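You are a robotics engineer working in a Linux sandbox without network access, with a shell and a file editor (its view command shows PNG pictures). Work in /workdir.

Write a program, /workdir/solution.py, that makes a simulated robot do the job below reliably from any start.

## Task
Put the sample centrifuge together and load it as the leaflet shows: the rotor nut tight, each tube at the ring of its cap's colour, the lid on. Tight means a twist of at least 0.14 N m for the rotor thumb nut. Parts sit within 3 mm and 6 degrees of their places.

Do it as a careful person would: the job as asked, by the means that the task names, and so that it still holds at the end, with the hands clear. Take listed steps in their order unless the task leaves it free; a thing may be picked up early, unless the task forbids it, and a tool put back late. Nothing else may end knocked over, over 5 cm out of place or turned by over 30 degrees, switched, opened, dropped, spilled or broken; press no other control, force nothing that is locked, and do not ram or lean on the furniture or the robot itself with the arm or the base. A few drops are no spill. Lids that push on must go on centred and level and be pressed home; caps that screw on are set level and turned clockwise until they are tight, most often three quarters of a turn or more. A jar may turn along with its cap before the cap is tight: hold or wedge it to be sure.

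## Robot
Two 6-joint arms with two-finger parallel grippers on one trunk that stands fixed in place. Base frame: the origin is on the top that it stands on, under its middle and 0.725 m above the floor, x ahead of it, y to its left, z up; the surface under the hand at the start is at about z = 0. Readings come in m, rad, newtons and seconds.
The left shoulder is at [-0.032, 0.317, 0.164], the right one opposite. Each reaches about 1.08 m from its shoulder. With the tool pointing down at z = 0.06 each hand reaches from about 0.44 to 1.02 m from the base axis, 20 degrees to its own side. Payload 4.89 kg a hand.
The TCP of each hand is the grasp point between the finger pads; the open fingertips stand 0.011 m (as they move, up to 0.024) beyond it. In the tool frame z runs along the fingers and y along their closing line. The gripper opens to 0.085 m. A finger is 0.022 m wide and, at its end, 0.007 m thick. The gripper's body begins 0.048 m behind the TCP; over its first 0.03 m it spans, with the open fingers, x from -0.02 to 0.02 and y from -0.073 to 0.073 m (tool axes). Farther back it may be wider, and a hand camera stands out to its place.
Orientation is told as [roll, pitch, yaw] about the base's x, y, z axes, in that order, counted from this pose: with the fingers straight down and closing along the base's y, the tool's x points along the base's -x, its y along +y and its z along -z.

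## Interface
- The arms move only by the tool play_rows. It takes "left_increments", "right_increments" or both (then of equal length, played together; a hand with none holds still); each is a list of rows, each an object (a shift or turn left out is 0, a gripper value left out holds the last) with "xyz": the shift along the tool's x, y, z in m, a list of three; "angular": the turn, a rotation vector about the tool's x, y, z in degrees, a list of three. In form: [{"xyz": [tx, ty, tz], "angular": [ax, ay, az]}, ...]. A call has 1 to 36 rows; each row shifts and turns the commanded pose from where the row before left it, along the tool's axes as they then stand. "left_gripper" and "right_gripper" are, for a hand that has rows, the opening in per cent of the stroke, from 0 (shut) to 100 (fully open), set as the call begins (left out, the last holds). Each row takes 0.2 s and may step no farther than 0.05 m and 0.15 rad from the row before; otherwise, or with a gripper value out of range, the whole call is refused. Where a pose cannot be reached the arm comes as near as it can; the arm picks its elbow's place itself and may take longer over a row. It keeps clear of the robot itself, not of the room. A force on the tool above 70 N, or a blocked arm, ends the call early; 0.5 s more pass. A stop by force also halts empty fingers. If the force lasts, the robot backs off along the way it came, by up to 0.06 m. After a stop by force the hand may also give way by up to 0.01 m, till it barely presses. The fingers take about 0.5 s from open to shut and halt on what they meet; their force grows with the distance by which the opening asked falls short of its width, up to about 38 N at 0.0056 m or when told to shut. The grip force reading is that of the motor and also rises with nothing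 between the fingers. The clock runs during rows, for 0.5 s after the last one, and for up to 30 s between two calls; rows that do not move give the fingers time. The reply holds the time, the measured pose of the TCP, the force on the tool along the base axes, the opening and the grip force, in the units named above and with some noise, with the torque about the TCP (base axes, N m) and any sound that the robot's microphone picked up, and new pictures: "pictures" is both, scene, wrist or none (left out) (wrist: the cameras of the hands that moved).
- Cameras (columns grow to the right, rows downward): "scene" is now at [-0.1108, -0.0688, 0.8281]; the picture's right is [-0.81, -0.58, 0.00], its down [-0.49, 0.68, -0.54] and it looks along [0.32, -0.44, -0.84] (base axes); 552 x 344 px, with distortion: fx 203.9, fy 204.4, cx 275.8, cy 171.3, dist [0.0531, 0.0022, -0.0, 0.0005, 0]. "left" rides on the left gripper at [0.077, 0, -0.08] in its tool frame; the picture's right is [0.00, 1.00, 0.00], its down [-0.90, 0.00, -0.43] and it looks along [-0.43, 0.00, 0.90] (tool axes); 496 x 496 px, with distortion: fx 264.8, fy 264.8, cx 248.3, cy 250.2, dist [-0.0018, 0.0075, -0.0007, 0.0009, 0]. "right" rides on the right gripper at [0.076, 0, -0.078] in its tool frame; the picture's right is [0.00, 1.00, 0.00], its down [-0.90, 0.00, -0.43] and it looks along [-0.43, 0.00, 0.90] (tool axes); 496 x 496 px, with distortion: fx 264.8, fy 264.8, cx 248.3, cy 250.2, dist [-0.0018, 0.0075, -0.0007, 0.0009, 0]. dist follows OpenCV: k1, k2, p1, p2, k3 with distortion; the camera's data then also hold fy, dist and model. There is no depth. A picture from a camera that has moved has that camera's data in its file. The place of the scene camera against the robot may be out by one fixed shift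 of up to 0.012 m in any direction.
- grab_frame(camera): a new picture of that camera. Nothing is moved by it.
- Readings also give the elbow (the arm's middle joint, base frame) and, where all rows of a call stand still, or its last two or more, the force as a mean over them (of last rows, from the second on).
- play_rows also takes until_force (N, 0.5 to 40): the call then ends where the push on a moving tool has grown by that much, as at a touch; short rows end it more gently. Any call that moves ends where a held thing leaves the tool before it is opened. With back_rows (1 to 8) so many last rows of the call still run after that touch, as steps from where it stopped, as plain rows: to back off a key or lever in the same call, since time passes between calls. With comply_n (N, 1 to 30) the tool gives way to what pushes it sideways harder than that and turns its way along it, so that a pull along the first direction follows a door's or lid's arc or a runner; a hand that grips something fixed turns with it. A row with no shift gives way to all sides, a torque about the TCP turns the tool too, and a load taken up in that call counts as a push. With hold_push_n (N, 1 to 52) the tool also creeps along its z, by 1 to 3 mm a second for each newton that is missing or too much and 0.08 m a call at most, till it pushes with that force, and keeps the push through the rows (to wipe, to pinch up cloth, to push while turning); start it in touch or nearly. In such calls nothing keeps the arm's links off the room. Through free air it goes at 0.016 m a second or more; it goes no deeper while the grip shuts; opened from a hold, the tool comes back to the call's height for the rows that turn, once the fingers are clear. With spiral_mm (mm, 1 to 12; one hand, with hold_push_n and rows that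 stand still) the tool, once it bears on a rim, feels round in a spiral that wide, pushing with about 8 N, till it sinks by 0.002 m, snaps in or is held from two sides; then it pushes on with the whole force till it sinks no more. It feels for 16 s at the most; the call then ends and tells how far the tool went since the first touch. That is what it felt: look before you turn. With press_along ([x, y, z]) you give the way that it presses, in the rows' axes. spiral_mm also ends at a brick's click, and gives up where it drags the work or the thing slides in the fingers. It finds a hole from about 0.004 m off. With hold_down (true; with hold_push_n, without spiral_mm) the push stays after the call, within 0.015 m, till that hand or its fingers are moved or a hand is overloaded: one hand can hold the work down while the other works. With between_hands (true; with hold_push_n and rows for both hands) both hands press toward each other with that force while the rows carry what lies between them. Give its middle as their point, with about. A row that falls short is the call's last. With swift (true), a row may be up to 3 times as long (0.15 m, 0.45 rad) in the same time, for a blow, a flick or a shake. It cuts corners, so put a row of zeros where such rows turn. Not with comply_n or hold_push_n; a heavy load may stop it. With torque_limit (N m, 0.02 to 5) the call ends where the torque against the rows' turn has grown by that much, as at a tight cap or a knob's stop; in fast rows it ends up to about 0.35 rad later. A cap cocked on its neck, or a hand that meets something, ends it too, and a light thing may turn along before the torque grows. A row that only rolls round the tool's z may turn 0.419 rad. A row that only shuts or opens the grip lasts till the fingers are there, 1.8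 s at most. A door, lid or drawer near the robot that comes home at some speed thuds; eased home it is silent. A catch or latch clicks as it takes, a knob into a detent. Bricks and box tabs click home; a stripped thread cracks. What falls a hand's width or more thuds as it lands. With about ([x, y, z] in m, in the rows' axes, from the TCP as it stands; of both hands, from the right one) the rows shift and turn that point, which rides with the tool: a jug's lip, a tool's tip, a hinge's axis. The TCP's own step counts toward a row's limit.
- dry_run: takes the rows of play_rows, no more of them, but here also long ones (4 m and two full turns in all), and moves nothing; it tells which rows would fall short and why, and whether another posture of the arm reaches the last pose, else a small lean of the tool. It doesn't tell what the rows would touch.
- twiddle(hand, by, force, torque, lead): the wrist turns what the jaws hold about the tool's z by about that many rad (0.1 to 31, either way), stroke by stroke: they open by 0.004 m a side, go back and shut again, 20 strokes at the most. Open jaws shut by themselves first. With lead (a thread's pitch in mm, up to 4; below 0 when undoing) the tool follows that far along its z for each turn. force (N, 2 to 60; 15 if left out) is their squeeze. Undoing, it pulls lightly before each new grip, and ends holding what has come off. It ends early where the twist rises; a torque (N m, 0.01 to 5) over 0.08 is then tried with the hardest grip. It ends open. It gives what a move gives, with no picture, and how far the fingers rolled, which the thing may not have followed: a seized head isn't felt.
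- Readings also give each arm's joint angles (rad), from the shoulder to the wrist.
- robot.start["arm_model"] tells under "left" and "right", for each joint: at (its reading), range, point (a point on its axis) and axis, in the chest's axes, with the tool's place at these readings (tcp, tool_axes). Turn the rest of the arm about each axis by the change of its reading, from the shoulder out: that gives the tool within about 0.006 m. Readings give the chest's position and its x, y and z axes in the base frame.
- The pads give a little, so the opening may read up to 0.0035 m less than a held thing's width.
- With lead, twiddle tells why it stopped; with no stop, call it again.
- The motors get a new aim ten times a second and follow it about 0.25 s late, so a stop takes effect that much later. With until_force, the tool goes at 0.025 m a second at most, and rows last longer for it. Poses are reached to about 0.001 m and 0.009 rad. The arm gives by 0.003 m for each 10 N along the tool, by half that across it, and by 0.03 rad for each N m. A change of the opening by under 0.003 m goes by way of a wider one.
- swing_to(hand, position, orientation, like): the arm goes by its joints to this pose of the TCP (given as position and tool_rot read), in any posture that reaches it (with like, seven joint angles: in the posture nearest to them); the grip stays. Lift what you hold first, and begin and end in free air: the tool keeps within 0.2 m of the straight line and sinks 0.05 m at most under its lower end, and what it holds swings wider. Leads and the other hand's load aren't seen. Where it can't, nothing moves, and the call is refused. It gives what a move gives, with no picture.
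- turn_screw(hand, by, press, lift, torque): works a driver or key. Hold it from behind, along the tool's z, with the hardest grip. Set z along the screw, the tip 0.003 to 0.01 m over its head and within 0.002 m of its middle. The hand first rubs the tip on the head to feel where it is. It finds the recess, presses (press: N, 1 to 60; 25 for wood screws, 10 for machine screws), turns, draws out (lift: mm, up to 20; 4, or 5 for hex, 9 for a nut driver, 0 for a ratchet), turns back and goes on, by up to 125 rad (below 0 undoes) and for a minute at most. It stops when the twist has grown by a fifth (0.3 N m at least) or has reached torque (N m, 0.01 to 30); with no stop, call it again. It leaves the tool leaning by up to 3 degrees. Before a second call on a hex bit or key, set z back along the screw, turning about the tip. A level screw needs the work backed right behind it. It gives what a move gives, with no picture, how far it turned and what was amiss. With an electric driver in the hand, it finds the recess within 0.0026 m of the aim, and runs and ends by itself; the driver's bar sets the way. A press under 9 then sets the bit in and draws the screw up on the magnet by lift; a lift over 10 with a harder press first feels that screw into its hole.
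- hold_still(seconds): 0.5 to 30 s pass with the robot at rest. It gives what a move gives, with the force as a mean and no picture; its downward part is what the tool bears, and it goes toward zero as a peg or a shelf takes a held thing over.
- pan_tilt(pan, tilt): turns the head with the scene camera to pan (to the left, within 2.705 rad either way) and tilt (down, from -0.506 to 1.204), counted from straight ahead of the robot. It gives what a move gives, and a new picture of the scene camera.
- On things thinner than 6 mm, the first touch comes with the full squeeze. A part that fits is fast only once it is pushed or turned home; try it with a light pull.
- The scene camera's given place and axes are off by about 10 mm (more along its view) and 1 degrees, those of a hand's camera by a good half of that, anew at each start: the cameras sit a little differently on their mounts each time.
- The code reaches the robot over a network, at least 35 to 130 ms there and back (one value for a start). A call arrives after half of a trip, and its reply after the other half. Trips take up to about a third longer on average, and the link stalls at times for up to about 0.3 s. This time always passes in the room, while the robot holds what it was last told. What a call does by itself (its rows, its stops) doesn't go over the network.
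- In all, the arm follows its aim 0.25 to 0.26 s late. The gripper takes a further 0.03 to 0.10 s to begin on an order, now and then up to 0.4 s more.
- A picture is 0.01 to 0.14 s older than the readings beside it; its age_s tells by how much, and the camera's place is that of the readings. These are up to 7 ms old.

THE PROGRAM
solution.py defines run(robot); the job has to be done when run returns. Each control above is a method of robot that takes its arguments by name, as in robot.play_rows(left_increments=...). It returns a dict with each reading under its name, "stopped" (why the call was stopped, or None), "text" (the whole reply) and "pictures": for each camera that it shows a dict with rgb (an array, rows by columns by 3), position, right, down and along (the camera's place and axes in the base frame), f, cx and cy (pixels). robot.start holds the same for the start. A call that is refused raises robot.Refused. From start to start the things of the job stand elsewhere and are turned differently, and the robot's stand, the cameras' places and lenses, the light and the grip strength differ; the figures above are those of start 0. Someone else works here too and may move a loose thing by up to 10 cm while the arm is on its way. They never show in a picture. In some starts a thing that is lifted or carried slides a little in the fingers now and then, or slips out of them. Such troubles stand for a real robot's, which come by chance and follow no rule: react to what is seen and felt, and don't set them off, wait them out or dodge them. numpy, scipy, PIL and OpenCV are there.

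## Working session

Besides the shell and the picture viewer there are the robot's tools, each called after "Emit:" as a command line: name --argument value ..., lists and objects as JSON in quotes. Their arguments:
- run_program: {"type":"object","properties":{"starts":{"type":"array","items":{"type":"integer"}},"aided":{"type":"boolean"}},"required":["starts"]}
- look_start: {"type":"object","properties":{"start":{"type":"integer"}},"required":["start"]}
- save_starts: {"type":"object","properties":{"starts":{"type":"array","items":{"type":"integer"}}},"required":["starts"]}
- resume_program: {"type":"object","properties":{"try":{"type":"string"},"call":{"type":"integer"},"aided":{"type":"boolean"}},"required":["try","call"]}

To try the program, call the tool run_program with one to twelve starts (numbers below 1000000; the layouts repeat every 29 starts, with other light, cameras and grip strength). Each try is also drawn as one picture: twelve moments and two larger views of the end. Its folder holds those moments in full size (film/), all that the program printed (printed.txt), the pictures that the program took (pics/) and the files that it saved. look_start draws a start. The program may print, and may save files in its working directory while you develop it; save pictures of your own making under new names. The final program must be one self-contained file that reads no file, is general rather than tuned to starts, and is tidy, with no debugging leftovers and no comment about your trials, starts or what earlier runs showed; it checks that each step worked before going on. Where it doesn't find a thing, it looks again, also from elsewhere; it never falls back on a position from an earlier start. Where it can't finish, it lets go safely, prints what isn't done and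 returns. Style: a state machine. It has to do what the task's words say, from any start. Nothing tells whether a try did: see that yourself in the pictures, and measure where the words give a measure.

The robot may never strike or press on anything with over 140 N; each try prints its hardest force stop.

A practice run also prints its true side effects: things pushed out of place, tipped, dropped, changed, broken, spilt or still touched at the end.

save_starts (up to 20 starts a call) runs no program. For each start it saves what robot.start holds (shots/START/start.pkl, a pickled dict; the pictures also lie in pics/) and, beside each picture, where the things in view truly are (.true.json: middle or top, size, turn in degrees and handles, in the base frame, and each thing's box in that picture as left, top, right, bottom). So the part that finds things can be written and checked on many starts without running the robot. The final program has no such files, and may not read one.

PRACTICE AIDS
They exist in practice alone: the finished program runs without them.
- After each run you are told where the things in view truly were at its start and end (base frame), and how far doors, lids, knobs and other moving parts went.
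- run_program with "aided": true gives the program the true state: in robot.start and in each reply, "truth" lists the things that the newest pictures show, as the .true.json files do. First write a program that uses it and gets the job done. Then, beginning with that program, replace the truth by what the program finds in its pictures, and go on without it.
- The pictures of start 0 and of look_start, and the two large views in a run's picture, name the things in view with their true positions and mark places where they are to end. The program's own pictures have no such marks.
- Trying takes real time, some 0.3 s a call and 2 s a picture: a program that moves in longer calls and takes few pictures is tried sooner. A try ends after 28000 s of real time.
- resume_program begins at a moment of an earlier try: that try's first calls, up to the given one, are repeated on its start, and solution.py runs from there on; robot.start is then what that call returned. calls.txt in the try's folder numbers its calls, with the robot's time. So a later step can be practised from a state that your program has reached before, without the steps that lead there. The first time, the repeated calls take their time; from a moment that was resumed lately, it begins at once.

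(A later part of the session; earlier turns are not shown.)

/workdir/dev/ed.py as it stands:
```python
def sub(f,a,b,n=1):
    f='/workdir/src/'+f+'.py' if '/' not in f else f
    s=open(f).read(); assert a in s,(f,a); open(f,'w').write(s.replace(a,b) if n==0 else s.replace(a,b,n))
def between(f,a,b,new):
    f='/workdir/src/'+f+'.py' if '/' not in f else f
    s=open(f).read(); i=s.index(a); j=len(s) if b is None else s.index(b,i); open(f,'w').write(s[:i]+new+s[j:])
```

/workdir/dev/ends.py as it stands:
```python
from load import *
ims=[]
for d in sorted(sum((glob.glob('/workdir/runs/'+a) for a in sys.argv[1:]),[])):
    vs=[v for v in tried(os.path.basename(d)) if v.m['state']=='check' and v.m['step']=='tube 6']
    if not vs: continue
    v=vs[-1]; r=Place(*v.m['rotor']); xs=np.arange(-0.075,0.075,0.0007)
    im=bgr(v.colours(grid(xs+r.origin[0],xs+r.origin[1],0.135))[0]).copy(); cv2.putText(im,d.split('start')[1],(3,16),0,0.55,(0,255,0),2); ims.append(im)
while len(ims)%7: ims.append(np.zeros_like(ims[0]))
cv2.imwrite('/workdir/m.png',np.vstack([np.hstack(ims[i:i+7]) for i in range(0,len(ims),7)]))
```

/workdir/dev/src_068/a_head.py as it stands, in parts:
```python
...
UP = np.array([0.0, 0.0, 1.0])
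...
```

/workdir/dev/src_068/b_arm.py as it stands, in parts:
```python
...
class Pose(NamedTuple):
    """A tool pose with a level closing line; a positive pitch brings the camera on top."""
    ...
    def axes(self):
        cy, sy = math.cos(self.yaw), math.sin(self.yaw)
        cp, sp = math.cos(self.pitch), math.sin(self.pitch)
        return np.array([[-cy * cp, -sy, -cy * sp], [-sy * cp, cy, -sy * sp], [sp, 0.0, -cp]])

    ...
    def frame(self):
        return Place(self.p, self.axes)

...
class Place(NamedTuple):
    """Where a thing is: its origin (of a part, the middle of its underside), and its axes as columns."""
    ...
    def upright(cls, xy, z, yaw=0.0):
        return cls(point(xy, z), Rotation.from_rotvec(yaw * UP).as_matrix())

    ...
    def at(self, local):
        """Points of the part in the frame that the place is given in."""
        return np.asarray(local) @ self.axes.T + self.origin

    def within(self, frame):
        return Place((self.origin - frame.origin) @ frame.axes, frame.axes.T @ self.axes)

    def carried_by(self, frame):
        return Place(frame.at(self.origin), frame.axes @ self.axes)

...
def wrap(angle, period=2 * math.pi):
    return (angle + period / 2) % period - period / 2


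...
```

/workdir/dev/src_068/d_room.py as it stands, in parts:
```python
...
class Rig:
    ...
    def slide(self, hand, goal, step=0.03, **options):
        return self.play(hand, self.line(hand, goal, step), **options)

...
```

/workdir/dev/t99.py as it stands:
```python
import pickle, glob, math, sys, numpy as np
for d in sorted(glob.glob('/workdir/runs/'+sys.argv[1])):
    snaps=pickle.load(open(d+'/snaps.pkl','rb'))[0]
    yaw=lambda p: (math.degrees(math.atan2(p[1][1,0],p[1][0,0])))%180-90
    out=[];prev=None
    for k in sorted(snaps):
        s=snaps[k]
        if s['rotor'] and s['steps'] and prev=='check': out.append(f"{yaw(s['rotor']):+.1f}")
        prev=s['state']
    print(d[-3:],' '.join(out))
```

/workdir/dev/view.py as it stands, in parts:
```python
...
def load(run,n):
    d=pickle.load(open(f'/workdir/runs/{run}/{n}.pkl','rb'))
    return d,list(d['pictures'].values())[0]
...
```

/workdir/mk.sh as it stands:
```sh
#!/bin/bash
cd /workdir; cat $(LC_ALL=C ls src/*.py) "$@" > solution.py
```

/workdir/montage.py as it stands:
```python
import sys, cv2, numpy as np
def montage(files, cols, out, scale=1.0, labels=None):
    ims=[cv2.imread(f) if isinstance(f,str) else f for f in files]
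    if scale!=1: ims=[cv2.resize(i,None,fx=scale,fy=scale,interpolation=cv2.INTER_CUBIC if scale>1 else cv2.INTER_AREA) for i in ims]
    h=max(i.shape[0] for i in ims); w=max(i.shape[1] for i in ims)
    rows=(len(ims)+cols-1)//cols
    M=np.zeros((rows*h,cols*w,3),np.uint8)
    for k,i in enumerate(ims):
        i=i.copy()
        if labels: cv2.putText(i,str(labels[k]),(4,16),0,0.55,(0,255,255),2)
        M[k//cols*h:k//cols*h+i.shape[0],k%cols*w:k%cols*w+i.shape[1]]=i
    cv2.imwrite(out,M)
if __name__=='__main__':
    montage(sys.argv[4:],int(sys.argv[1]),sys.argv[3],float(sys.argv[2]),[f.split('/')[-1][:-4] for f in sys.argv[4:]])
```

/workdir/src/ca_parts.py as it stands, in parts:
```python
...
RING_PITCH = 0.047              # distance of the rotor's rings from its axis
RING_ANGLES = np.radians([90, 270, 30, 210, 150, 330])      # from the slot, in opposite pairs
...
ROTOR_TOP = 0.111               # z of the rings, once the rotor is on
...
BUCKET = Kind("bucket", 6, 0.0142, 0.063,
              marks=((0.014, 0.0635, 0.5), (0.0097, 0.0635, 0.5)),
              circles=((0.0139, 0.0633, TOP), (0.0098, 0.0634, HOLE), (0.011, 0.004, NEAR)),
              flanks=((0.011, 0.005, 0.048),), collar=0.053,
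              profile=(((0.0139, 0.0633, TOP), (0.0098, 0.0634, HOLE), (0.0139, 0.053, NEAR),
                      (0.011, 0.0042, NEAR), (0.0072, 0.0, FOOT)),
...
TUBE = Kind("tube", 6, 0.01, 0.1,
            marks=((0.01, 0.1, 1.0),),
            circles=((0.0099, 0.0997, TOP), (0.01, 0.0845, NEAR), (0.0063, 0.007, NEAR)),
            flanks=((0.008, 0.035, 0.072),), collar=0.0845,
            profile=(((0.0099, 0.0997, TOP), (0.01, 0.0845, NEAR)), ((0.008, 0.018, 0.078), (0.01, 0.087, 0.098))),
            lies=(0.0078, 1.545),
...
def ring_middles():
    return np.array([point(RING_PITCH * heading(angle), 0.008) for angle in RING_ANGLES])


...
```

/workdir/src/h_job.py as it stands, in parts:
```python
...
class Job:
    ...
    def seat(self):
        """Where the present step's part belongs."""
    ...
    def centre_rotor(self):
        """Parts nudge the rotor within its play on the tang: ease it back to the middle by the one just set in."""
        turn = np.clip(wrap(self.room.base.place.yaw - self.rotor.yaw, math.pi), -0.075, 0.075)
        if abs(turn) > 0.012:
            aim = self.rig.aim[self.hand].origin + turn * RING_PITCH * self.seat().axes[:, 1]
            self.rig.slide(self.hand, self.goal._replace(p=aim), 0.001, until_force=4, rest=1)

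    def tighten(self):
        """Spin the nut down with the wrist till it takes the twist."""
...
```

```bash
cd /workdir/dev; cat > t102.py <<'E'
from load import *
import re
rows=[]
for d in sorted(glob.glob('/workdir/runs/06[0-35]_*')):
    snaps=pickle.load(open(d+'/snaps.pkl','rb'))[0]; ks=sorted(snaps)
    L={}
    for l in open(d+'/log.txt'):
        m=re.match(r'    #(\d+) [lr] \d+ (.*?) p\[(.*?)\] r\[(.*?)\]',l)
        if m: L[int(m[1])]=(m[2],np.array(m[3].split(),float),np.array(m[4].split(),float))
    for a,b,c in zip(ks,ks[1:],ks[2:]):
        s=snaps[a]
        if s['state']=='fit' and s['steps'][0][0] in('bucket','tube') and snaps[b]['state']=='check':
            kind=BUCKET if s['steps'][0][0]=='bucket' else TUBE; ring=s['steps'][0][1]
            rotor=Place(*s['rotor']); seat=Place.upright(rotor.at(ring_middles()[ring]),kind.sits,rotor.yaw+RING_ANGLES[ring])
            _,p,r=L[b-2]; frame=Place(p,Rotation.from_euler('xyz',r).as_matrix()@Pose(UP).axes)
            held=Place(*s['held']); spot=frame.at(held.at((ROTOR_TOP-kind.sits)*UP))
            spiral=any('spiral' in L[n][0] for n in range(a+1,b) if n in L)
            rows.append((kind is TUBE,1000*(spot-seat.origin)@seat.axes[:,1],1000*RING_PITCH*wrap(Place(*snaps[c]['rotor']).yaw-rotor.yaw),spiral))
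R=np.array(rows,float)
for t in (0,1):
    r=R[R[:,0]==t]; print('tube' if t else 'bucket',len(r),'spirals',r[:,3].sum(),'miss sd %.2f max %.1f | nudge sd %.2f max %.1f | corr %.2f | nudge-miss sd %.2f max %.1f'%(r[:,1].std(),abs(r[:,1]).max(),r[:,2].std(),abs(r[:,2]).max(),np.corrcoef(r[:,1],r[:,2])[0,1],(r[:,2]-r[:,1]).std(),abs(r[:,2]-r[:,1]).max()))
    print(np.round(r[np.argsort(-abs(r[:,2]))[:10],1:],1).tolist())
E
python3 t102.py
```

```text
bucket 204 spirals 5.0 miss sd 0.80 max 3.2 | nudge sd 0.67 max 2.9 | corr 0.84 | nudge-miss sd 0.44 max 1.6
[[2.9, 2.9, 1.0], [1.9, 2.1, 0.0], [2.6, 2.1, 1.0], [-1.9, -1.9, 0.0], [-3.2, -1.8, 0.0], [1.2, 1.8, 0.0], [-2.3, -1.7, 0.0], [-0.8, -1.7, 0.0], [-1.8, -1.6, 0.0], [-1.2, -1.5, 0.0]]
tube 204 spirals 0.0 miss sd 0.68 max 2.7 | nudge sd 0.36 max 1.8 | corr 0.67 | nudge-miss sd 0.51 max 1.6
[[0.8, 1.8, 0.0], [2.7, 1.8, 0.0], [-0.7, -1.3, 0.0], [0.9, 1.2, 0.0], [0.6, 1.2, 0.0], [-1.7, -1.1, 0.0], [2.6, 1.1, 0.0], [1.6, 1.0, 0.0], [-1.9, -0.9, 0.0], [1.0, 0.8, 0.0]]
```

```bash
cd /workdir/dev; python3 - <<'E'
from ed import *
between('h_job','    def centre_rotor(self):','    def tighten(self):','''    def centre_rotor(self):
        """Parts nudge the rotor within its play on the tang: ease it back to the middle by the one just set in."""
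        rig, hand, seat = self.rig, self.hand, self.seat()
        middle = RING_PITCH * np.clip(wrap(self.room.base.place.yaw - self.rotor.yaw, math.pi), -0.075, 0.075)
        for _ in range(3):
            part = self.held.carried_by(rig.frame(hand)).within(seat)
            miss = middle - part.at((ROTOR_TOP - self.kind.sits) * UP)[1]
            aim = self.goal._replace(p=rig.aim[hand].origin + miss * seat.axes[:, 1])
            if abs(miss) < 0.0006 or rig.slide(hand, aim, 0.001, until_force=4, rest=1)["stopped"]:
                break

''')
E
cd ..; ./mk.sh dev/log.py
```

```text
(no output)
```

Emit:
run_program --starts '[308,309,310,311,312,313]'

```text
start 308: the program ran to its end; ended at 893 s after 355 calls; force stops 0; side effects: none; picture: runs/070_start308/film.png
truly, at the start (base frame, m): rotor middle [0.276, 0.231, 0.013], turned -87.0 degrees; clamp washer middle [0.371, 0.339, 0.005], turned -113.0 degrees; steel bucket middle [0.463, -0.053, 0.032], turned -98.0 degrees; red capped tube middle [0.365, -0.26, 0.056], turned -90.0 degrees; steel bucket middle [0.471, 0.018, 0.032], turned -105.0 degrees; blue capped tube middle [0.365, -0.137, 0.056], turned -90.0 degrees; steel bucket middle [0.182, -0.258, 0.032], turned -46.0 degrees; yellow capped tube middle [0.365, -0.178, 0.056], turned -90.0 degrees; steel bucket middle [0.489, -0.194, 0.032], turned -91.0 degrees; red capped tube middle [0.365, -0.342, 0.056], turned -90.0 degrees; steel bucket middle [0.31, -0.274, 0.032], turned 115.0 degrees; blue capped tube middle [0.365, -0.219, 0.056], turned -90.0 degrees; steel bucket middle [0.103, -0.048, 0.032], turned 124.0 degrees; yellow capped tube middle [0.365, -0.301, 0.056], turned -90.0 degrees; dome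 lid middle [0.514, 0.272, 0.05], turned -10.0 degrees; rotor thumb nut middle [0.302, 0.337, 0.008], turned 121.0 degrees
truly, at the end (base frame, m): rotor middle [0.33, 0.01, 0.116], turned -90.0 degrees; clamp washer middle [0.33, 0.01, 0.134], turned -154.0 degrees; steel bucket middle [0.307, 0.05, 0.09], turned 11.0 degrees; red capped tube middle [0.377, 0.009, 0.112], turned -178.0 degrees; steel bucket middle [0.307, -0.03, 0.09], turned -60.0 degrees; blue capped tube middle [0.307, -0.03, 0.112], turned -178.0 degrees; steel bucket middle [0.353, -0.031, 0.09], turned -40.0 degrees; yellow capped tube middle [0.352, -0.03, 0.112], turned -69.0 degrees; steel bucket middle [0.283, 0.01, 0.09], turned 73.0 degrees; red capped tube middle [0.283, 0.01, 0.112], turned -180.0 degrees; steel bucket middle [0.377, 0.009, 0.09], turned 110.0 degrees; blue capped tube middle [0.354, 0.049, 0.112], turned -47.0 degrees; steel bucket middle [0.354, 0.05, 0.09], turned 144.0 degrees; yellow capped tube middle [0.308, 0.05, 0.112], turned 39.0 degrees; dome lid middle [0.33, 0.01, 0.145], turned -52.0 degrees; rotor thumb nut middle [0.33, 0.01, 0.146], turned 63.0 degrees
Done: the centrifuge is loaded and shut.
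calls 355 time 893.1 pics 70 cpu 69 MB 356

start 309: the program ran to its end; ended at 935 s after 340 calls; force stops 0; side effects: none; picture: runs/070_start309/film.png
truly, at the start (base frame, m): rotor middle [0.243, 0.212, 0.013], turned -67.0 degrees; clamp washer middle [0.09, 0.269, 0.005], turned -99.0 degrees; steel bucket middle [0.081, 0.039, 0.032], turned 40.0 degrees; red capped tube middle [0.315, -0.26, 0.056], turned -90.0 degrees; steel bucket middle [0.255, -0.218, 0.032], turned -157.0 degrees; blue capped tube middle [0.315, -0.137, 0.056], turned -90.0 degrees; steel bucket middle [0.099, -0.144, 0.032], turned -52.0 degrees; yellow capped tube middle [0.315, -0.178, 0.056], turned -90.0 degrees; steel bucket middle [0.401, -0.269, 0.032], turned 137.0 degrees; red capped tube middle [0.315, -0.342, 0.056], turned -90.0 degrees; steel bucket middle [0.134, -0.024, 0.032], turned -81.0 degrees; blue capped tube middle [0.315, -0.219, 0.056], turned -90.0 degrees; steel bucket middle [0.4, -0.16, 0.032], turned 119.0 degrees; yellow capped tube middle [0.315, -0.301, 0.056], turned -90.0 degrees; dome lid middle [0.474, 0.261, 0.05], turned -86.0 degrees; rotor thumb nut middle [0.251, 0.34, 0.008], turned -179.0 degrees
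truly, at the end (base frame, m): rotor middle [0.28, 0.011, 0.116], turned -90.0 degrees; clamp washer middle [0.28, 0.01, 0.134], turned -126.0 degrees; steel bucket middle [0.258, -0.03, 0.09], turned -143.0 degrees; red capped tube middle [0.235, 0.01, 0.112], turned -1.0 degrees; steel bucket middle [0.304, -0.03, 0.09], turned 141.0 degrees; blue capped tube middle [0.258, -0.03, 0.112], turned 177.0 degrees; steel bucket middle [0.304, 0.052, 0.09], turned 96.0 degrees; yellow capped tube middle [0.304, -0.03, 0.112], turned -55.0 degrees; steel bucket middle [0.234, 0.01, 0.09], turned -41.0 degrees; red capped tube middle [0.327, 0.01, 0.112], turned -3.0 degrees; steel bucket middle [0.257, 0.051, 0.09], turned 170.0 degrees; blue capped tube middle [0.304, 0.051, 0.112], turned -40.0 degrees; steel bucket middle [0.327, 0.011, 0.09], turned 98.0 degrees; yellow capped tube middle [0.257, 0.05, 0.112], turned 40.0 degrees; dome lid middle [0.281, 0.01, 0.145], turned -125.0 degrees; rotor thumb nut middle [0.28, 0.01, 0.146], turned 141.0 degrees
Done: the centrifuge is loaded and shut.
calls 340 time 935.4 pics 69 cpu 71 MB 355

start 310: the program ran to its end; ended at 889 s after 339 calls; force stops 0; side effects: none; picture: runs/070_start310/film.png
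truly, at the start (base frame, m): rotor middle [0.302, -0.288, 0.013], turned -85.0 degrees; clamp washer middle [0.513, -0.431, 0.005], turned 141.0 degrees; steel bucket middle [0.149, -0.52, 0.032], turned 121.0 degrees; red capped tube middle [0.365, -0.848, 0.056], turned -86.0 degrees; steel bucket middle [0.196, -0.752, 0.032], turned 29.0 degrees; blue capped tube middle [0.356, -0.725, 0.056], turned -86.0 degrees; steel bucket middle [0.149, -0.907, 0.032], turned 87.0 degrees; yellow capped tube middle [0.359, -0.766, 0.056], turned -86.0 degrees; steel bucket middle [0.216, -0.993, 0.032], turned -136.0 degrees; red capped tube middle [0.371, -0.929, 0.056], turned -86.0 degrees; steel bucket middle [0.128, -0.602, 0.032], turned 31.0 degrees; blue capped tube middle [0.362, -0.807, 0.056], turned -86.0 degrees; steel bucket middle [0.538, -0.953, 0.032], turned -173.0 degrees; yellow capped tube middle [0.368, -0.889, 0.056], turned -86.0 degrees; dome lid middle [0.52, -0.288, 0.05], turned 179.0 degrees; rotor thumb nut middle [0.371, -0.158, 0.008], turned -106.0 degrees
truly, at the end (base frame, m): rotor middle [0.33, -0.539, 0.116], turned -90.0 degrees; clamp washer middle [0.33, -0.539, 0.134], turned 128.0 degrees; steel bucket middle [0.354, -0.499, 0.09], turned -157.0 degrees; red capped tube middle [0.376, -0.539, 0.112], turned -2.0 degrees; steel bucket middle [0.306, -0.498, 0.09], turned -151.0 degrees; blue capped tube middle [0.354, -0.5, 0.112], turned 35.0 degrees; steel bucket middle [0.284, -0.54, 0.09], turned 1.0 degrees; yellow capped tube middle [0.353, -0.579, 0.112], turned -67.0 degrees; steel bucket middle [0.377, -0.539, 0.09], turned -43.0 degrees; red capped tube middle [0.284, -0.54, 0.112], turned 170.0 degrees; steel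 bucket middle [0.306, -0.58, 0.09], turned -48.0 degrees; blue capped tube middle [0.306, -0.58, 0.112], turned -139.0 degrees; steel bucket middle [0.353, -0.58, 0.09], turned 175.0 degrees; yellow capped tube middle [0.306, -0.499, 0.112], turned 86.0 degrees; dome lid middle [0.331, -0.54, 0.145], turned 133.0 degrees; rotor thumb nut middle [0.33, -0.54, 0.146], turned -159.0 degrees
#315 stopped in row 6 (right hand): the held thing left the tool; the commanded pose is now the measured one
grip: the lid did not come up
Done: the centrifuge is loaded and shut.
calls 339 time 888.8 pics 72 cpu 57 MB 357

start 311: the program ran to its end; ended at 896 s after 346 calls; force stops 0; side effects: none; picture: runs/070_start311/film.png
truly, at the start (base frame, m): rotor middle [0.264, 0.1, 0.013], turned -85.0 degrees; clamp washer middle [0.124, 0.194, 0.005], turned 55.0 degrees; steel bucket middle [0.471, -0.366, 0.032], turned 2.0 degrees; red capped tube middle [0.365, -0.41, 0.056], turned -90.0 degrees; blue capped tube middle [0.365, -0.287, 0.056], turned -90.0 degrees; steel bucket middle [0.204, -0.273, 0.032], turned 163.0 degrees; yellow capped tube middle [0.365, -0.328, 0.056], turned -90.0 degrees; steel bucket middle [0.182, -0.566, 0.032], turned 33.0 degrees; red capped tube middle [0.365, -0.492, 0.056], turned -90.0 degrees; steel bucket middle [0.451, -0.488, 0.032], turned -69.0 degrees; blue capped tube middle [0.365, -0.369, 0.056], turned -90.0 degrees; steel bucket middle [0.424, -0.275, 0.032], turned 1.0 degrees; yellow capped tube middle [0.365, -0.451, 0.056], turned -90.0 degrees; dome lid middle [0.517, 0.09, 0.05], turned -79.0 degrees; rotor thumb nut middle [0.341, 0.252, 0.008], turned 170.0 degrees; centrifuge base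 middle [0.33, -0.14, 0.077], turned -90.0 degrees
truly, at the end (base frame, m): rotor middle [0.33, -0.14, 0.116], turned -90.0 degrees; clamp washer middle [0.33, -0.14, 0.134], turned 10.0 degrees; steel bucket middle [0.283, -0.141, 0.09], turned -170.0 degrees; red capped tube middle [0.377, -0.139, 0.112], turned -1.0 degrees; steel bucket middle [0.353, -0.1, 0.09], turned 133.0 degrees; blue capped tube middle [0.353, -0.1, 0.112], turned -23.0 degrees; steel bucket middle [0.307, -0.1, 0.09], turned 47.0 degrees; yellow capped tube middle [0.353, -0.18, 0.112], turned -62.0 degrees; steel bucket middle [0.307, -0.18, 0.09], turned -48.0 degrees; red capped tube middle [0.284, -0.141, 0.112], turned 171.0 degrees; steel bucket middle [0.377, -0.139, 0.09], turned -42.0 degrees; blue capped tube middle [0.307, -0.18, 0.112], turned 171.0 degrees; steel bucket middle [0.353, -0.18, 0.09], turned -34.0 degrees; yellow capped tube middle [0.307, -0.1, 0.112], turned 67.0 degrees; dome lid middle [0.33, -0.141, 0.145], turned -100.0 degrees; rotor thumb nut middle [0.33, -0.14, 0.146], turned 81.0 degrees
approach: the right arm would fall short
approach: the right arm would fall short
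approach: the right arm would fall short
Done: the centrifuge is loaded and shut.
calls 346 time 896.4 pics 70 cpu 65 MB 540

start 312: the program ran to its end; ended at 925 s after 350 calls; force stops 0; side effects: none; picture: runs/070_start312/film.png
truly, at the start (base frame, m): rotor middle [0.283, -0.224, 0.013], turned 163.0 degrees; red capped tube middle [0.337, -0.75, 0.056], turned -97.0 degrees; blue capped tube middle [0.351, -0.628, 0.056], turned -97.0 degrees; steel bucket middle [0.486, -0.537, 0.032], turned -64.0 degrees; yellow capped tube middle [0.346, -0.669, 0.056], turned -97.0 degrees; steel bucket middle [0.41, -0.659, 0.032], turned -170.0 degrees; red capped tube middle [0.327, -0.831, 0.056], turned -97.0 degrees; steel bucket middle [0.444, -0.608, 0.032], turned -22.0 degrees; blue capped tube middle [0.341, -0.709, 0.056], turned -97.0 degrees; yellow capped tube middle [0.332, -0.791, 0.056], turned -97.0 degrees; dome lid middle [0.527, -0.123, 0.05], turned 174.0 degrees; rotor thumb nut middle [0.296, -0.098, 0.008], turned 86.0 degrees; centrifuge base middle [0.33, -0.44, 0.077], turned -90.0 degrees; centrifuge leaflet middle [0.624, -0.55, 0.133], turned -90.0 degrees; tube holder middle [0.339, -0.73, 0.021], turned -97.0 degrees; rice jar middle [0.68, 0.04, 0.048], turned -104.0 degrees
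truly, at the end (base frame, m): rotor middle [0.33, -0.44, 0.116], turned 91.0 degrees; clamp washer middle [0.33, -0.44, 0.134], turned -164.0 degrees; steel bucket middle [0.306, -0.481, 0.09], turned 80.0 degrees; red capped tube middle [0.377, -0.439, 0.112], turned -1.0 degrees; steel bucket middle [0.354, -0.481, 0.09], turned 162.0 degrees; blue capped tube middle [0.354, -0.399, 0.112], turned 15.0 degrees; steel bucket middle [0.283, -0.441, 0.09], turned -56.0 degrees; yellow capped tube middle [0.355, -0.481, 0.112], turned -70.0 degrees; steel bucket middle [0.305, -0.4, 0.09], turned -25.0 degrees; red capped tube middle [0.283, -0.44, 0.112], turned -29.0 degrees; steel bucket middle [0.377, -0.439, 0.09], turned 73.0 degrees; blue capped tube middle [0.306, -0.481, 0.112], turned -137.0 degrees; steel bucket middle [0.353, -0.399, 0.09], turned 131.0 degrees; yellow capped tube middle [0.305, -0.4, 0.112], turned 92.0 degrees; dome lid middle [0.33, -0.439, 0.145], turned 127.0 degrees; rotor thumb nut middle [0.33, -0.44, 0.146], turned 18.0 degrees
Done: the centrifuge is loaded and shut.
calls 350 time 925.1 pics 73 cpu 62 MB 336

start 313: the program ran to its end; ended at 913 s after 326 calls; force stops 0; side effects: none; picture: runs/070_start313/film.png
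truly, at the start (base frame, m): rotor middle [0.267, -0.272, 0.013], turned -94.0 degrees; clamp washer middle [0.286, -0.115, 0.005], turned 35.0 degrees; steel bucket middle [0.427, -0.724, 0.032], turned -115.0 degrees; red capped tube middle [0.343, -0.804, 0.056], turned -86.0 degrees; blue capped tube middle [0.334, -0.681, 0.056], turned -86.0 degrees; steel bucket middle [0.371, -0.962, 0.032], turned 157.0 degrees; yellow capped tube middle [0.337, -0.722, 0.056], turned -86.0 degrees; steel bucket middle [0.091, -0.85, 0.032], turned -169.0 degrees; red capped tube middle [0.349, -0.885, 0.056], turned -86.0 degrees; steel bucket middle [0.174, -0.99, 0.032], turned 86.0 degrees; blue capped tube middle [0.34, -0.763, 0.056], turned -86.0 degrees; steel bucket middle [0.078, -0.721, 0.032], turned -143.0 degrees; yellow capped tube middle [0.346, -0.844, 0.056], turned -86.0 degrees; dome lid middle [0.488, -0.32, 0.05], turned -101.0 degrees; rotor thumb nut middle [0.498, -0.151, 0.008], turned 134.0 degrees; rice jar middle [0.68, -0.06, 0.048], turned -104.0 degrees
truly, at the end (base frame, m): rotor middle [0.33, -0.54, 0.116], turned -90.0 degrees; clamp washer middle [0.331, -0.54, 0.134], turned -17.0 degrees; steel bucket middle [0.378, -0.54, 0.09], turned -64.0 degrees; red capped tube middle [0.378, -0.54, 0.112], turned -3.0 degrees; steel bucket middle [0.307, -0.581, 0.09], turned -20.0 degrees; blue capped tube middle [0.306, -0.582, 0.112], turned -162.0 degrees; steel bucket middle [0.354, -0.581, 0.09], turned 170.0 degrees; yellow capped tube middle [0.307, -0.5, 0.112], turned 92.0 degrees; steel bucket middle [0.307, -0.5, 0.09], turned 29.0 degrees; red capped tube middle [0.285, -0.54, 0.112], turned -178.0 degrees; steel bucket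 middle [0.284, -0.54, 0.09], turned -1.0 degrees; blue capped tube middle [0.354, -0.499, 0.112], turned 40.0 degrees; steel bucket middle [0.354, -0.499, 0.09], turned 30.0 degrees; yellow capped tube middle [0.354, -0.58, 0.112], turned -74.0 degrees; dome lid middle [0.331, -0.54, 0.145], turned -145.0 degrees; rotor thumb nut middle [0.33, -0.54, 0.146], turned 92.0 degrees
Done: the centrifuge is loaded and shut.
calls 326 time 912.7 pics 69 cpu 151 MB 354
```

```bash
cd /workdir/dev; python3 t99.py '070_*'; grep -c "until_force': 4}" /workdir/runs/070_*/log.txt; grep -h "until_force': 4}" /workdir/runs/070_*/log.txt | grep -i stopped | cut -c1-230
```

```text
308 -0.1 -0.2 -0.1 -0.2 -0.2 +0.0 -0.7 -0.4 +0.0 +0.3 +0.7 +0.7 +0.3 +0.6 +0.6 +0.1
309 +0.3 +0.3 +0.3 +0.3 -0.1 +0.3 +0.0 -0.1 -0.4 -0.7 -0.1 -1.4 -0.1 -1.2 +0.0 -0.1
310 -0.3 -0.3 -0.2 -0.2 +0.2 -0.4 -0.5 -0.3 -0.5 -1.2 -1.2 -1.2 -0.9 -0.6 -0.3 -0.2
311 -0.1 -0.2 -0.0 -0.2 -0.2 -1.2 +0.2 +0.4 -0.1 -0.5 -0.3 -0.3 -0.5 +0.5 +0.4 +0.4
312 -0.1 -0.3 -0.3 -0.3 +0.3 -0.1 -0.8 -1.4 +0.2 -0.1 +0.5 +0.2 -0.0 +0.0 +1.4 +0.7
313 +0.1 +0.1 +0.0 +0.0 +0.0 +0.4 +1.1 +0.8 +0.3 +0.1 -0.1 +0.1 -0.1 -0.2 -0.2 -0.2
/workdir/runs/070_start308/log.txt:6
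/workdir/runs/070_start309/log.txt:5
/workdir/runs/070_start310/log.txt:10
/workdir/runs/070_start311/log.txt:13
/workdir/runs/070_start312/log.txt:10
/workdir/runs/070_start313/log.txt:8
```

```bash
cd /workdir; cp -r src dev/src_070; grep -E '^[A-Z]' runs/070_start313/log.txt | awk '{split($NF,a,"="); if (a[2]-p>6) print prev " -> " $0; p=a[2]; prev=$0}'; echo; grep -B3 -A5 'fall short' runs/070_start311/log.txt | cut -c1-330 | head -50; cd dev; python3 ends.py '070_*'
```

```text
CALIBRATE [rotor] #8 t=26 cpu=3 -> MEASURE [rotor] #47 t=153 cpu=107
SURVEY [rotor] #51 t=170 cpu=110 -> CHOOSE [rotor] #54 t=198 cpu=130

CHOOSE [bucket 6] #204 t=601 cpu=50
  plan 7.94 right [ 0.1237 -0.5338]  2.34 -0.35 True 
APPROACH [bucket 6] #204 t=601 cpu=50
    #205 dry right hand would fall short: row 17, 18, 19 (row 17: the arm would meet the robot's body; short by 0.066 m and 0.0 rad; no clear posture reaches the last pose from here; it does with the tool turned by [0.017, 0.262, 0.07] rad about the base axes)
  TROUBLE the right arm would fall short
RECOVER [bucket 6] #205 t=601 cpu=50
CHOOSE [bucket 6] #205 t=601 cpu=50
  plan 10.18 right [ 0.1237 -0.5338]  -0.54 0.52 True 
APPROACH [bucket 6] #205 t=601 cpu=51
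    #206 dry right hand would fall short: row 31, 32, 33, 34 (row 31: the arm would meet the robot's body; short by 0.019 m and 0.0 rad; another posture of the arm reaches the last pose)
  TROUBLE the right arm would fall short
RECOVER [bucket 6] #206 t=601 cpu=52
CHOOSE [bucket 6] #206 t=601 cpu=52
  plan 13.43 right [ 0.1237 -0.5338]  2.08 -0.44 True 
APPROACH [bucket 6] #206 t=601 cpu=52
    #207 dry right hand would fall short: row 23, 24, 25, 26, 27, 28 (row 23: the arm would meet the robot's body; short by 0.007 m and 0.052 rad; no clear posture reaches the last pose from here; it does with the tool turned by [-0.122, 0.209, 0.105] rad about t
  TROUBLE the right arm would fall short
RECOVER [bucket 6] #207 t=601 cpu=53
CHOOSE [bucket 6] #207 t=601 cpu=53
  plan 21.3 right [ 0.1237 -0.5338]  2.6 -0.6 True 
APPROACH [bucket 6] #207 t=601 cpu=53
    #209 r 24 {'right_gripper': 56.47058823529411} p[ 0.1654 -0.5576  0.1262] r[-0.002 -0.595  2.608] w0.0483 F[0.3, 1.0, 0.0] e[ 0.7  0.6 -1.5] 
```

View /workdir/m.png

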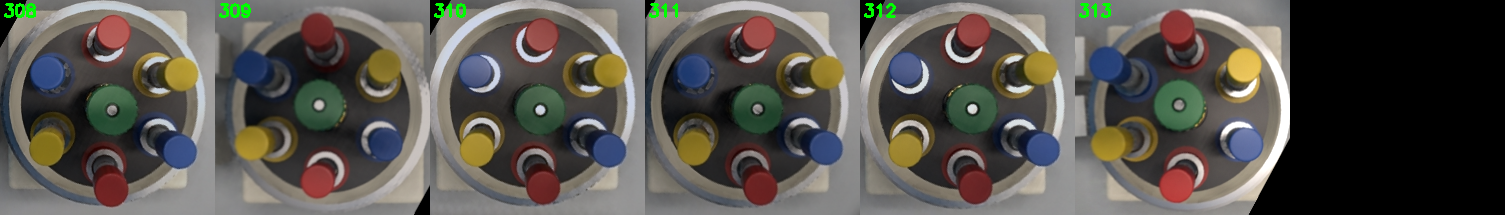

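```bash
cd /workdir; ./mk.sh; python3 -c "
import ast,re; s=open('solution.py').read(); ast.parse(s); print(len(s.split('\n')), max(map(len,s.split('\n'))), re.findall(r'\n{4,}|pickle|open\(|truth',s))"; cp solution.py dev/final_071.py; md5sum solution.py
```

```text
2481 120 []
3406975d9cbec94c434a596147d4e8ae  solution.py
```

Emit:
run_program --starts '[314,315,316,317,318,319]'

```text
start 314: the program ran to its end; ended at 896 s after 348 calls; force stops 0; side effects: none; picture: runs/071_start314/film.png
truly, at the start (base frame, m): rotor middle [0.188, 0.16, 0.013], turned -92.0 degrees; clamp washer middle [0.208, 0.299, 0.005], turned 60.0 degrees; steel bucket middle [0.491, 0.04, 0.032], turned -62.0 degrees; red capped tube middle [0.358, -0.35, 0.056], turned -90.0 degrees; steel bucket middle [0.138, -0.046, 0.032], turned 12.0 degrees; blue capped tube middle [0.357, -0.227, 0.056], turned -90.0 degrees; steel bucket middle [0.315, 0.096, 0.032], turned -9.0 degrees; yellow capped tube middle [0.357, -0.268, 0.056], turned -90.0 degrees; steel bucket middle [0.192, -0.009, 0.032], turned 47.0 degrees; red capped tube middle [0.358, -0.432, 0.056], turned -90.0 degrees; steel bucket middle [0.132, -0.094, 0.032], turned -81.0 degrees; blue capped tube middle [0.358, -0.309, 0.056], turned -90.0 degrees; steel bucket middle [0.151, -0.22, 0.032], turned 59.0 degrees; yellow capped tube middle [0.358, -0.391, 0.056], turned -90.0 degrees; dome lid middle [0.446, 0.177, 0.05], turned -89.0 degrees; rotor thumb nut middle [0.519, 0.324, 0.008], turned 164.0 degrees
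truly, at the end (base frame, m): rotor middle [0.33, -0.04, 0.116], turned -90.0 degrees; clamp washer middle [0.33, -0.04, 0.134], turned 56.0 degrees; steel bucket middle [0.378, -0.04, 0.09], turned -37.0 degrees; red capped tube middle [0.378, -0.04, 0.112], turned 2.0 degrees; steel bucket middle [0.307, -0.081, 0.09], turned -37.0 degrees; blue capped tube middle [0.353, 0.0, 0.112], turned -48.0 degrees; steel bucket middle [0.354, -0.081, 0.09], turned 14.0 degrees; yellow capped tube middle [0.354, -0.081, 0.112], turned 123.0 degrees; steel bucket middle [0.307, 0.0, 0.09], turned 155.0 degrees; red capped tube middle [0.285, -0.04, 0.112], turned 168.0 degrees; steel bucket middle [0.354, 0.0, 0.09], turned 53.0 degrees; blue capped tube middle [0.307, -0.081, 0.112], turned 159.0 degrees; steel bucket middle [0.284, -0.04, 0.09], turned -50.0 degrees; yellow capped tube middle [0.308, 0.0, 0.112], turned 54.0 degrees; dome lid middle [0.331, -0.041, 0.145], turned -117.0 degrees; rotor thumb nut middle [0.33, -0.04, 0.146], turned 119.0 degrees
Done: the centrifuge is loaded and shut.

start 315: the program ran to its end; ended at 949 s after 356 calls; force stops 0; side effects: none; picture: runs/071_start315/film.png
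truly, at the start (base frame, m): rotor middle [0.29, 0.21, 0.013], turned -70.0 degrees; clamp washer middle [0.117, 0.249, 0.005], turned 92.0 degrees; steel bucket middle [0.171, 0.102, 0.032], turned 16.0 degrees; red capped tube middle [0.341, -0.278, 0.056], turned -96.0 degrees; steel bucket middle [0.2, -0.373, 0.032], turned 52.0 degrees; blue capped tube middle [0.353, -0.156, 0.056], turned -96.0 degrees; steel bucket middle [0.427, -0.301, 0.032], turned 2.0 degrees; yellow capped tube middle [0.349, -0.196, 0.056], turned -96.0 degrees; steel bucket middle [0.179, -0.245, 0.032], turned -126.0 degrees; red capped tube middle [0.333, -0.36, 0.056], turned -96.0 degrees; steel bucket middle [0.477, -0.018, 0.032], turned -147.0 degrees; blue capped tube middle [0.345, -0.237, 0.056], turned -96.0 degrees; steel bucket middle [0.481, -0.255, 0.032], turned 119.0 degrees; yellow capped tube middle [0.337, -0.319, 0.056], turned -96.0 degrees; dome lid middle [0.496, 0.25, 0.05], turned -92.0 degrees; rotor thumb nut middle [0.225, 0.341, 0.008], turned -8.0 degrees
truly, at the end (base frame, m): rotor middle [0.33, 0.01, 0.116], turned -90.0 degrees; clamp washer middle [0.33, 0.01, 0.134], turned 58.0 degrees; steel bucket middle [0.284, 0.01, 0.09], turned 137.0 degrees; red capped tube middle [0.284, 0.01, 0.112], turned -2.0 degrees; steel bucket middle [0.354, 0.051, 0.09], turned 60.0 degrees; blue capped tube middle [0.307, -0.029, 0.112], turned -168.0 degrees; steel bucket middle [0.307, 0.05, 0.09], turned 122.0 degrees; yellow capped tube middle [0.353, -0.029, 0.112], turned -59.0 degrees; steel bucket middle [0.353, -0.03, 0.09], turned -123.0 degrees; red capped tube middle [0.378, 0.011, 0.112], turned -3.0 degrees; steel bucket middle [0.307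, -0.03, 0.09], turned 62.0 degrees; blue capped tube middle [0.354, 0.052, 0.112], turned -39.0 degrees; steel bucket middle [0.378, 0.01, 0.09], turned 108.0 degrees; yellow capped tube middle [0.307, 0.05, 0.112], turned 34.0 degrees; dome lid middle [0.33, 0.01, 0.145], turned -131.0 degrees; rotor thumb nut middle [0.33, 0.01, 0.146], turned -8.0 degrees
grip: the bucket did not come up
approach: the right arm would fall short
Done: the centrifuge is loaded and shut.

start 316: the program ran to its end; ended at 956 s after 353 calls; force stops 0; side effects: none; picture: runs/071_start316/film.png
truly, at the start (base frame, m): rotor middle [0.175, 0.213, 0.013], turned -3.0 degrees; clamp washer middle [0.18, 0.341, 0.005], turned 130.0 degrees; steel bucket middle [0.133, -0.2, 0.032], turned 29.0 degrees; red capped tube middle [0.293, -0.275, 0.056], turned -88.0 degrees; steel bucket middle [0.387, -0.226, 0.032], turned 65.0 degrees; blue capped tube middle [0.289, -0.152, 0.056], turned -88.0 degrees; yellow capped tube middle [0.29, -0.193, 0.056], turned -88.0 degrees; steel bucket middle [0.383, -0.288, 0.032], turned 173.0 degrees; red capped tube middle [0.296, -0.357, 0.056], turned -88.0 degrees; steel bucket middle [0.41, -0.412, 0.032], turned 58.0 degrees; blue capped tube middle [0.292, -0.234, 0.056], turned -88.0 degrees; steel bucket middle [0.425, -0.098, 0.032], turned -92.0 degrees; yellow capped tube middle [0.295, -0.316, 0.056], turned -88.0 degrees; dome lid middle [0.453, 0.299, 0.05], turned -173.0 degrees; rotor thumb nut middle [0.286, 0.291, 0.008], turned 83.0 degrees; centrifuge leaflet middle [0.561, -0.122, 0.133], turned -87.0 degrees
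truly, at the end (base frame, m): rotor middle [0.28, 0.01, 0.116], turned -90.0 degrees; clamp washer middle [0.28, 0.01, 0.134], turned 170.0 degrees; steel bucket middle [0.234, 0.01, 0.09], turned -72.0 degrees; red capped tube middle [0.234, 0.01, 0.112], turned 0.0 degrees; steel bucket middle [0.257, 0.05, 0.09], turned 138.0 degrees; blue capped tube middle [0.302, 0.05, 0.112], turned 27.0 degrees; steel bucket middle [0.303, -0.031, 0.09], turned -25.0 degrees; yellow capped tube middle [0.303, -0.031, 0.112], turned -73.0 degrees; steel bucket middle [0.303, 0.05, 0.09], turned -116.0 degrees; red capped tube middle [0.326, 0.01, 0.112], turned 2.0 degrees; steel bucket middle [0.256, -0.031, 0.09], turned -167.0 degrees; blue capped tube middle [0.257, -0.03, 0.112], turned -142.0 degrees; steel bucket middle [0.326, 0.01, 0.09], turned -118.0 degrees; yellow capped tube middle [0.257, 0.049, 0.112], turned 38.0 degrees; dome lid middle [0.28, 0.009, 0.145], turned 144.0 degrees; rotor thumb nut middle [0.28, 0.01, 0.146], turned 36.0 degrees
Done: the centrifuge is loaded and shut.

start 317: the program ran to its end; ended at 901 s after 318 calls; force stops 0; side effects: none; picture: runs/071_start317/film.png
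truly, at the start (base frame, m): rotor middle [0.23, -0.32, 0.013], turned 67.0 degrees; clamp washer middle [0.107, -0.291, 0.005], turned 26.0 degrees; steel bucket middle [0.143, -0.584, 0.032], turned 135.0 degrees; red capped tube middle [0.356, -0.854, 0.056], turned -102.0 degrees; steel bucket middle [0.127, -0.759, 0.032], turned -180.0 degrees; blue capped tube middle [0.382, -0.734, 0.056], turned -102.0 degrees; steel bucket middle [0.144, -0.848, 0.032], turned -3.0 degrees; yellow capped tube middle [0.373, -0.774, 0.056], turned -102.0 degrees; steel bucket middle [0.173, -0.637, 0.032], turned 78.0 degrees; red capped tube middle [0.338, -0.934, 0.056], turned -102.0 degrees; steel bucket middle [0.198, -0.759, 0.032], turned 115.0 degrees; blue capped tube middle [0.364, -0.814, 0.056], turned -102.0 degrees; steel bucket middle [0.454, -0.701, 0.032], turned 86.0 degrees; yellow capped tube middle [0.347, -0.894, 0.056], turned -102.0 degrees; dome lid middle [0.441, -0.279, 0.05], turned 167.0 degrees; rotor thumb nut middle [0.236, -0.193, 0.008], turned 67.0 degrees
truly, at the end (base frame, m): rotor middle [0.33, -0.54, 0.116], turned -90.0 degrees; clamp washer middle [0.33, -0.54, 0.134], turned 32.0 degrees; steel bucket middle [0.354, -0.5, 0.09], turned -148.0 degrees; red capped tube middle [0.376, -0.54, 0.112], turned -2.0 degrees; steel bucket middle [0.307, -0.5, 0.09], turned 43.0 degrees; blue capped tube middle [0.354, -0.5, 0.112], turned 16.0 degrees; steel bucket middle [0.284, -0.541, 0.09], turned -88.0 degrees; yellow capped tube middle [0.353, -0.58, 0.112], turned -69.0 degrees; steel bucket middle [0.377, -0.54, 0.09], turned 155.0 degrees; red capped tube middle [0.284, -0.541, 0.112], turned 170.0 degrees; steel bucket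 middle [0.353, -0.581, 0.09], turned 139.0 degrees; blue capped tube middle [0.307, -0.581, 0.112], turned -155.0 degrees; steel bucket middle [0.307, -0.581, 0.09], turned -15.0 degrees; yellow capped tube middle [0.307, -0.501, 0.112], turned 72.0 degrees; dome lid middle [0.331, -0.54, 0.145], turned 117.0 degrees; rotor thumb nut middle [0.33, -0.54, 0.146], turned 17.0 degrees
Done: the centrifuge is loaded and shut.

start 318: the program ran to its end; ended at 901 s after 346 calls; force stops 0; side effects: none; picture: runs/071_start318/film.png
truly, at the start (base frame, m): rotor middle [0.17, 0.167, 0.013], turned 114.0 degrees; clamp washer middle [0.157, 0.372, 0.005], turned 126.0 degrees; steel bucket middle [0.436, -0.439, 0.032], turned 147.0 degrees; red capped tube middle [0.344, -0.305, 0.056], turned -97.0 degrees; steel bucket middle [0.151, -0.044, 0.032], turned 21.0 degrees; blue capped tube middle [0.359, -0.183, 0.056], turned -97.0 degrees; steel bucket middle [0.195, -0.166, 0.032], turned 32.0 degrees; yellow capped tube middle [0.354, -0.223, 0.056], turned -97.0 degrees; steel bucket middle [0.167, -0.102, 0.032], turned 146.0 degrees; red capped tube middle [0.333, -0.386, 0.056], turned -97.0 degrees; steel bucket middle [0.181, -0.233, 0.032], turned 32.0 degrees; blue capped tube middle [0.349, -0.264, 0.056], turned -97.0 degrees; steel bucket middle [0.235, -0.45, 0.032], turned 55.0 degrees; yellow capped tube middle [0.339, -0.345, 0.056], turned -97.0 degrees; dome lid middle [0.484, 0.179, 0.05], turned -97.0 degrees; rotor thumb nut middle [0.485, 0.328, 0.008], turned 127.0 degrees
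truly, at the end (base frame, m): rotor middle [0.33, -0.04, 0.116], turned 91.0 degrees; clamp washer middle [0.329, -0.04, 0.134], turned 149.0 degrees; steel bucket middle [0.353, 0.0, 0.09], turned -133.0 degrees; red capped tube middle [0.283, -0.041, 0.112], turned 2.0 degrees; steel bucket middle [0.283, -0.041, 0.09], turned -83.0 degrees; blue capped tube middle [0.306, -0.082, 0.112], turned 179.0 degrees; steel bucket middle [0.354, -0.08, 0.09], turned 59.0 degrees; yellow capped tube middle [0.307, -0.001, 0.112], turned -55.0 degrees; steel bucket middle [0.376, -0.039, 0.09], turned -146.0 degrees; red capped tube middle [0.376, -0.039, 0.112], turned 1.0 degrees; steel bucket middle [0.306, 0.0, 0.09], turned -143.0 degrees; blue capped tube middle [0.352, 0.0, 0.112], turned -35.0 degrees; steel bucket middle [0.306, -0.082, 0.09], turned -69.0 degrees; yellow capped tube middle [0.353, -0.079, 0.112], turned -141.0 degrees; dome lid middle [0.33, -0.041, 0.145], turned -127.0 degrees; rotor thumb nut middle [0.33, -0.04, 0.146], turned 64.0 degrees
Done: the centrifuge is loaded and shut.

start 319: the program ran to its end; ended at 911 s after 340 calls; force stops 0; side effects: none; picture: runs/071_start319/film.png
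truly, at the start (base frame, m): rotor middle [0.22, -0.323, 0.013], turned -83.0 degrees; steel bucket middle [0.29, -0.809, 0.032], turned -92.0 degrees; red capped tube middle [0.405, -0.816, 0.056], turned -90.0 degrees; steel bucket middle [0.184, -0.562, 0.032], turned 45.0 degrees; blue capped tube middle [0.406, -0.693, 0.056], turned -90.0 degrees; steel bucket middle [0.479, -0.751, 0.032], turned -99.0 degrees; yellow capped tube middle [0.406, -0.734, 0.056], turned -90.0 degrees; red capped tube middle [0.405, -0.898, 0.056], turned -90.0 degrees; blue capped tube middle [0.405, -0.775, 0.056], turned -90.0 degrees; steel bucket middle [0.159, -0.647, 0.032], turned -174.0 degrees; yellow capped tube middle [0.405, -0.857, 0.056], turned -90.0 degrees; dome lid middle [0.498, -0.213, 0.05], turned 35.0 degrees; rotor thumb nut middle [0.235, -0.125, 0.008], turned -56.0 degrees; centrifuge base middle [0.33, -0.54, 0.077], turned -90.0 degrees; teal filter middle [0.385, 0.004, 0.009], turned -90.0 degrees; purple filter middle [0.325, -0.052, 0.009], turned -90.0 degrees
truly, at the end (base frame, m): rotor middle [0.331, -0.54, 0.116], turned 90.0 degrees; clamp washer middle [0.331, -0.54, 0.134], turned 63.0 degrees; steel bucket middle [0.377, -0.54, 0.09], turned -19.0 degrees; red capped tube middle [0.376, -0.54, 0.112], turned 7.0 degrees; steel bucket middle [0.353, -0.5, 0.09], turned 137.0 degrees; blue capped tube middle [0.354, -0.5, 0.112], turned 15.0 degrees; steel bucket middle [0.307, -0.58, 0.09], turned 165.0 degrees; yellow capped tube middle [0.354, -0.58, 0.112], turned -63.0 degrees; steel bucket middle [0.355, -0.581, 0.09], turned -120.0 degrees; red capped tube middle [0.285, -0.541, 0.112], turned 175.0 degrees; steel bucket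 middle [0.284, -0.54, 0.09], turned 37.0 degrees; blue capped tube middle [0.308, -0.58, 0.112], turned -149.0 degrees; steel bucket middle [0.307, -0.5, 0.09], turned -112.0 degrees; yellow capped tube middle [0.308, -0.5, 0.112], turned 73.0 degrees; dome lid middle [0.331, -0.541, 0.145], turned -21.0 degrees; rotor thumb nut middle [0.33, -0.54, 0.146], turned -116.0 degrees
Done: the centrifuge is loaded and shut.
```

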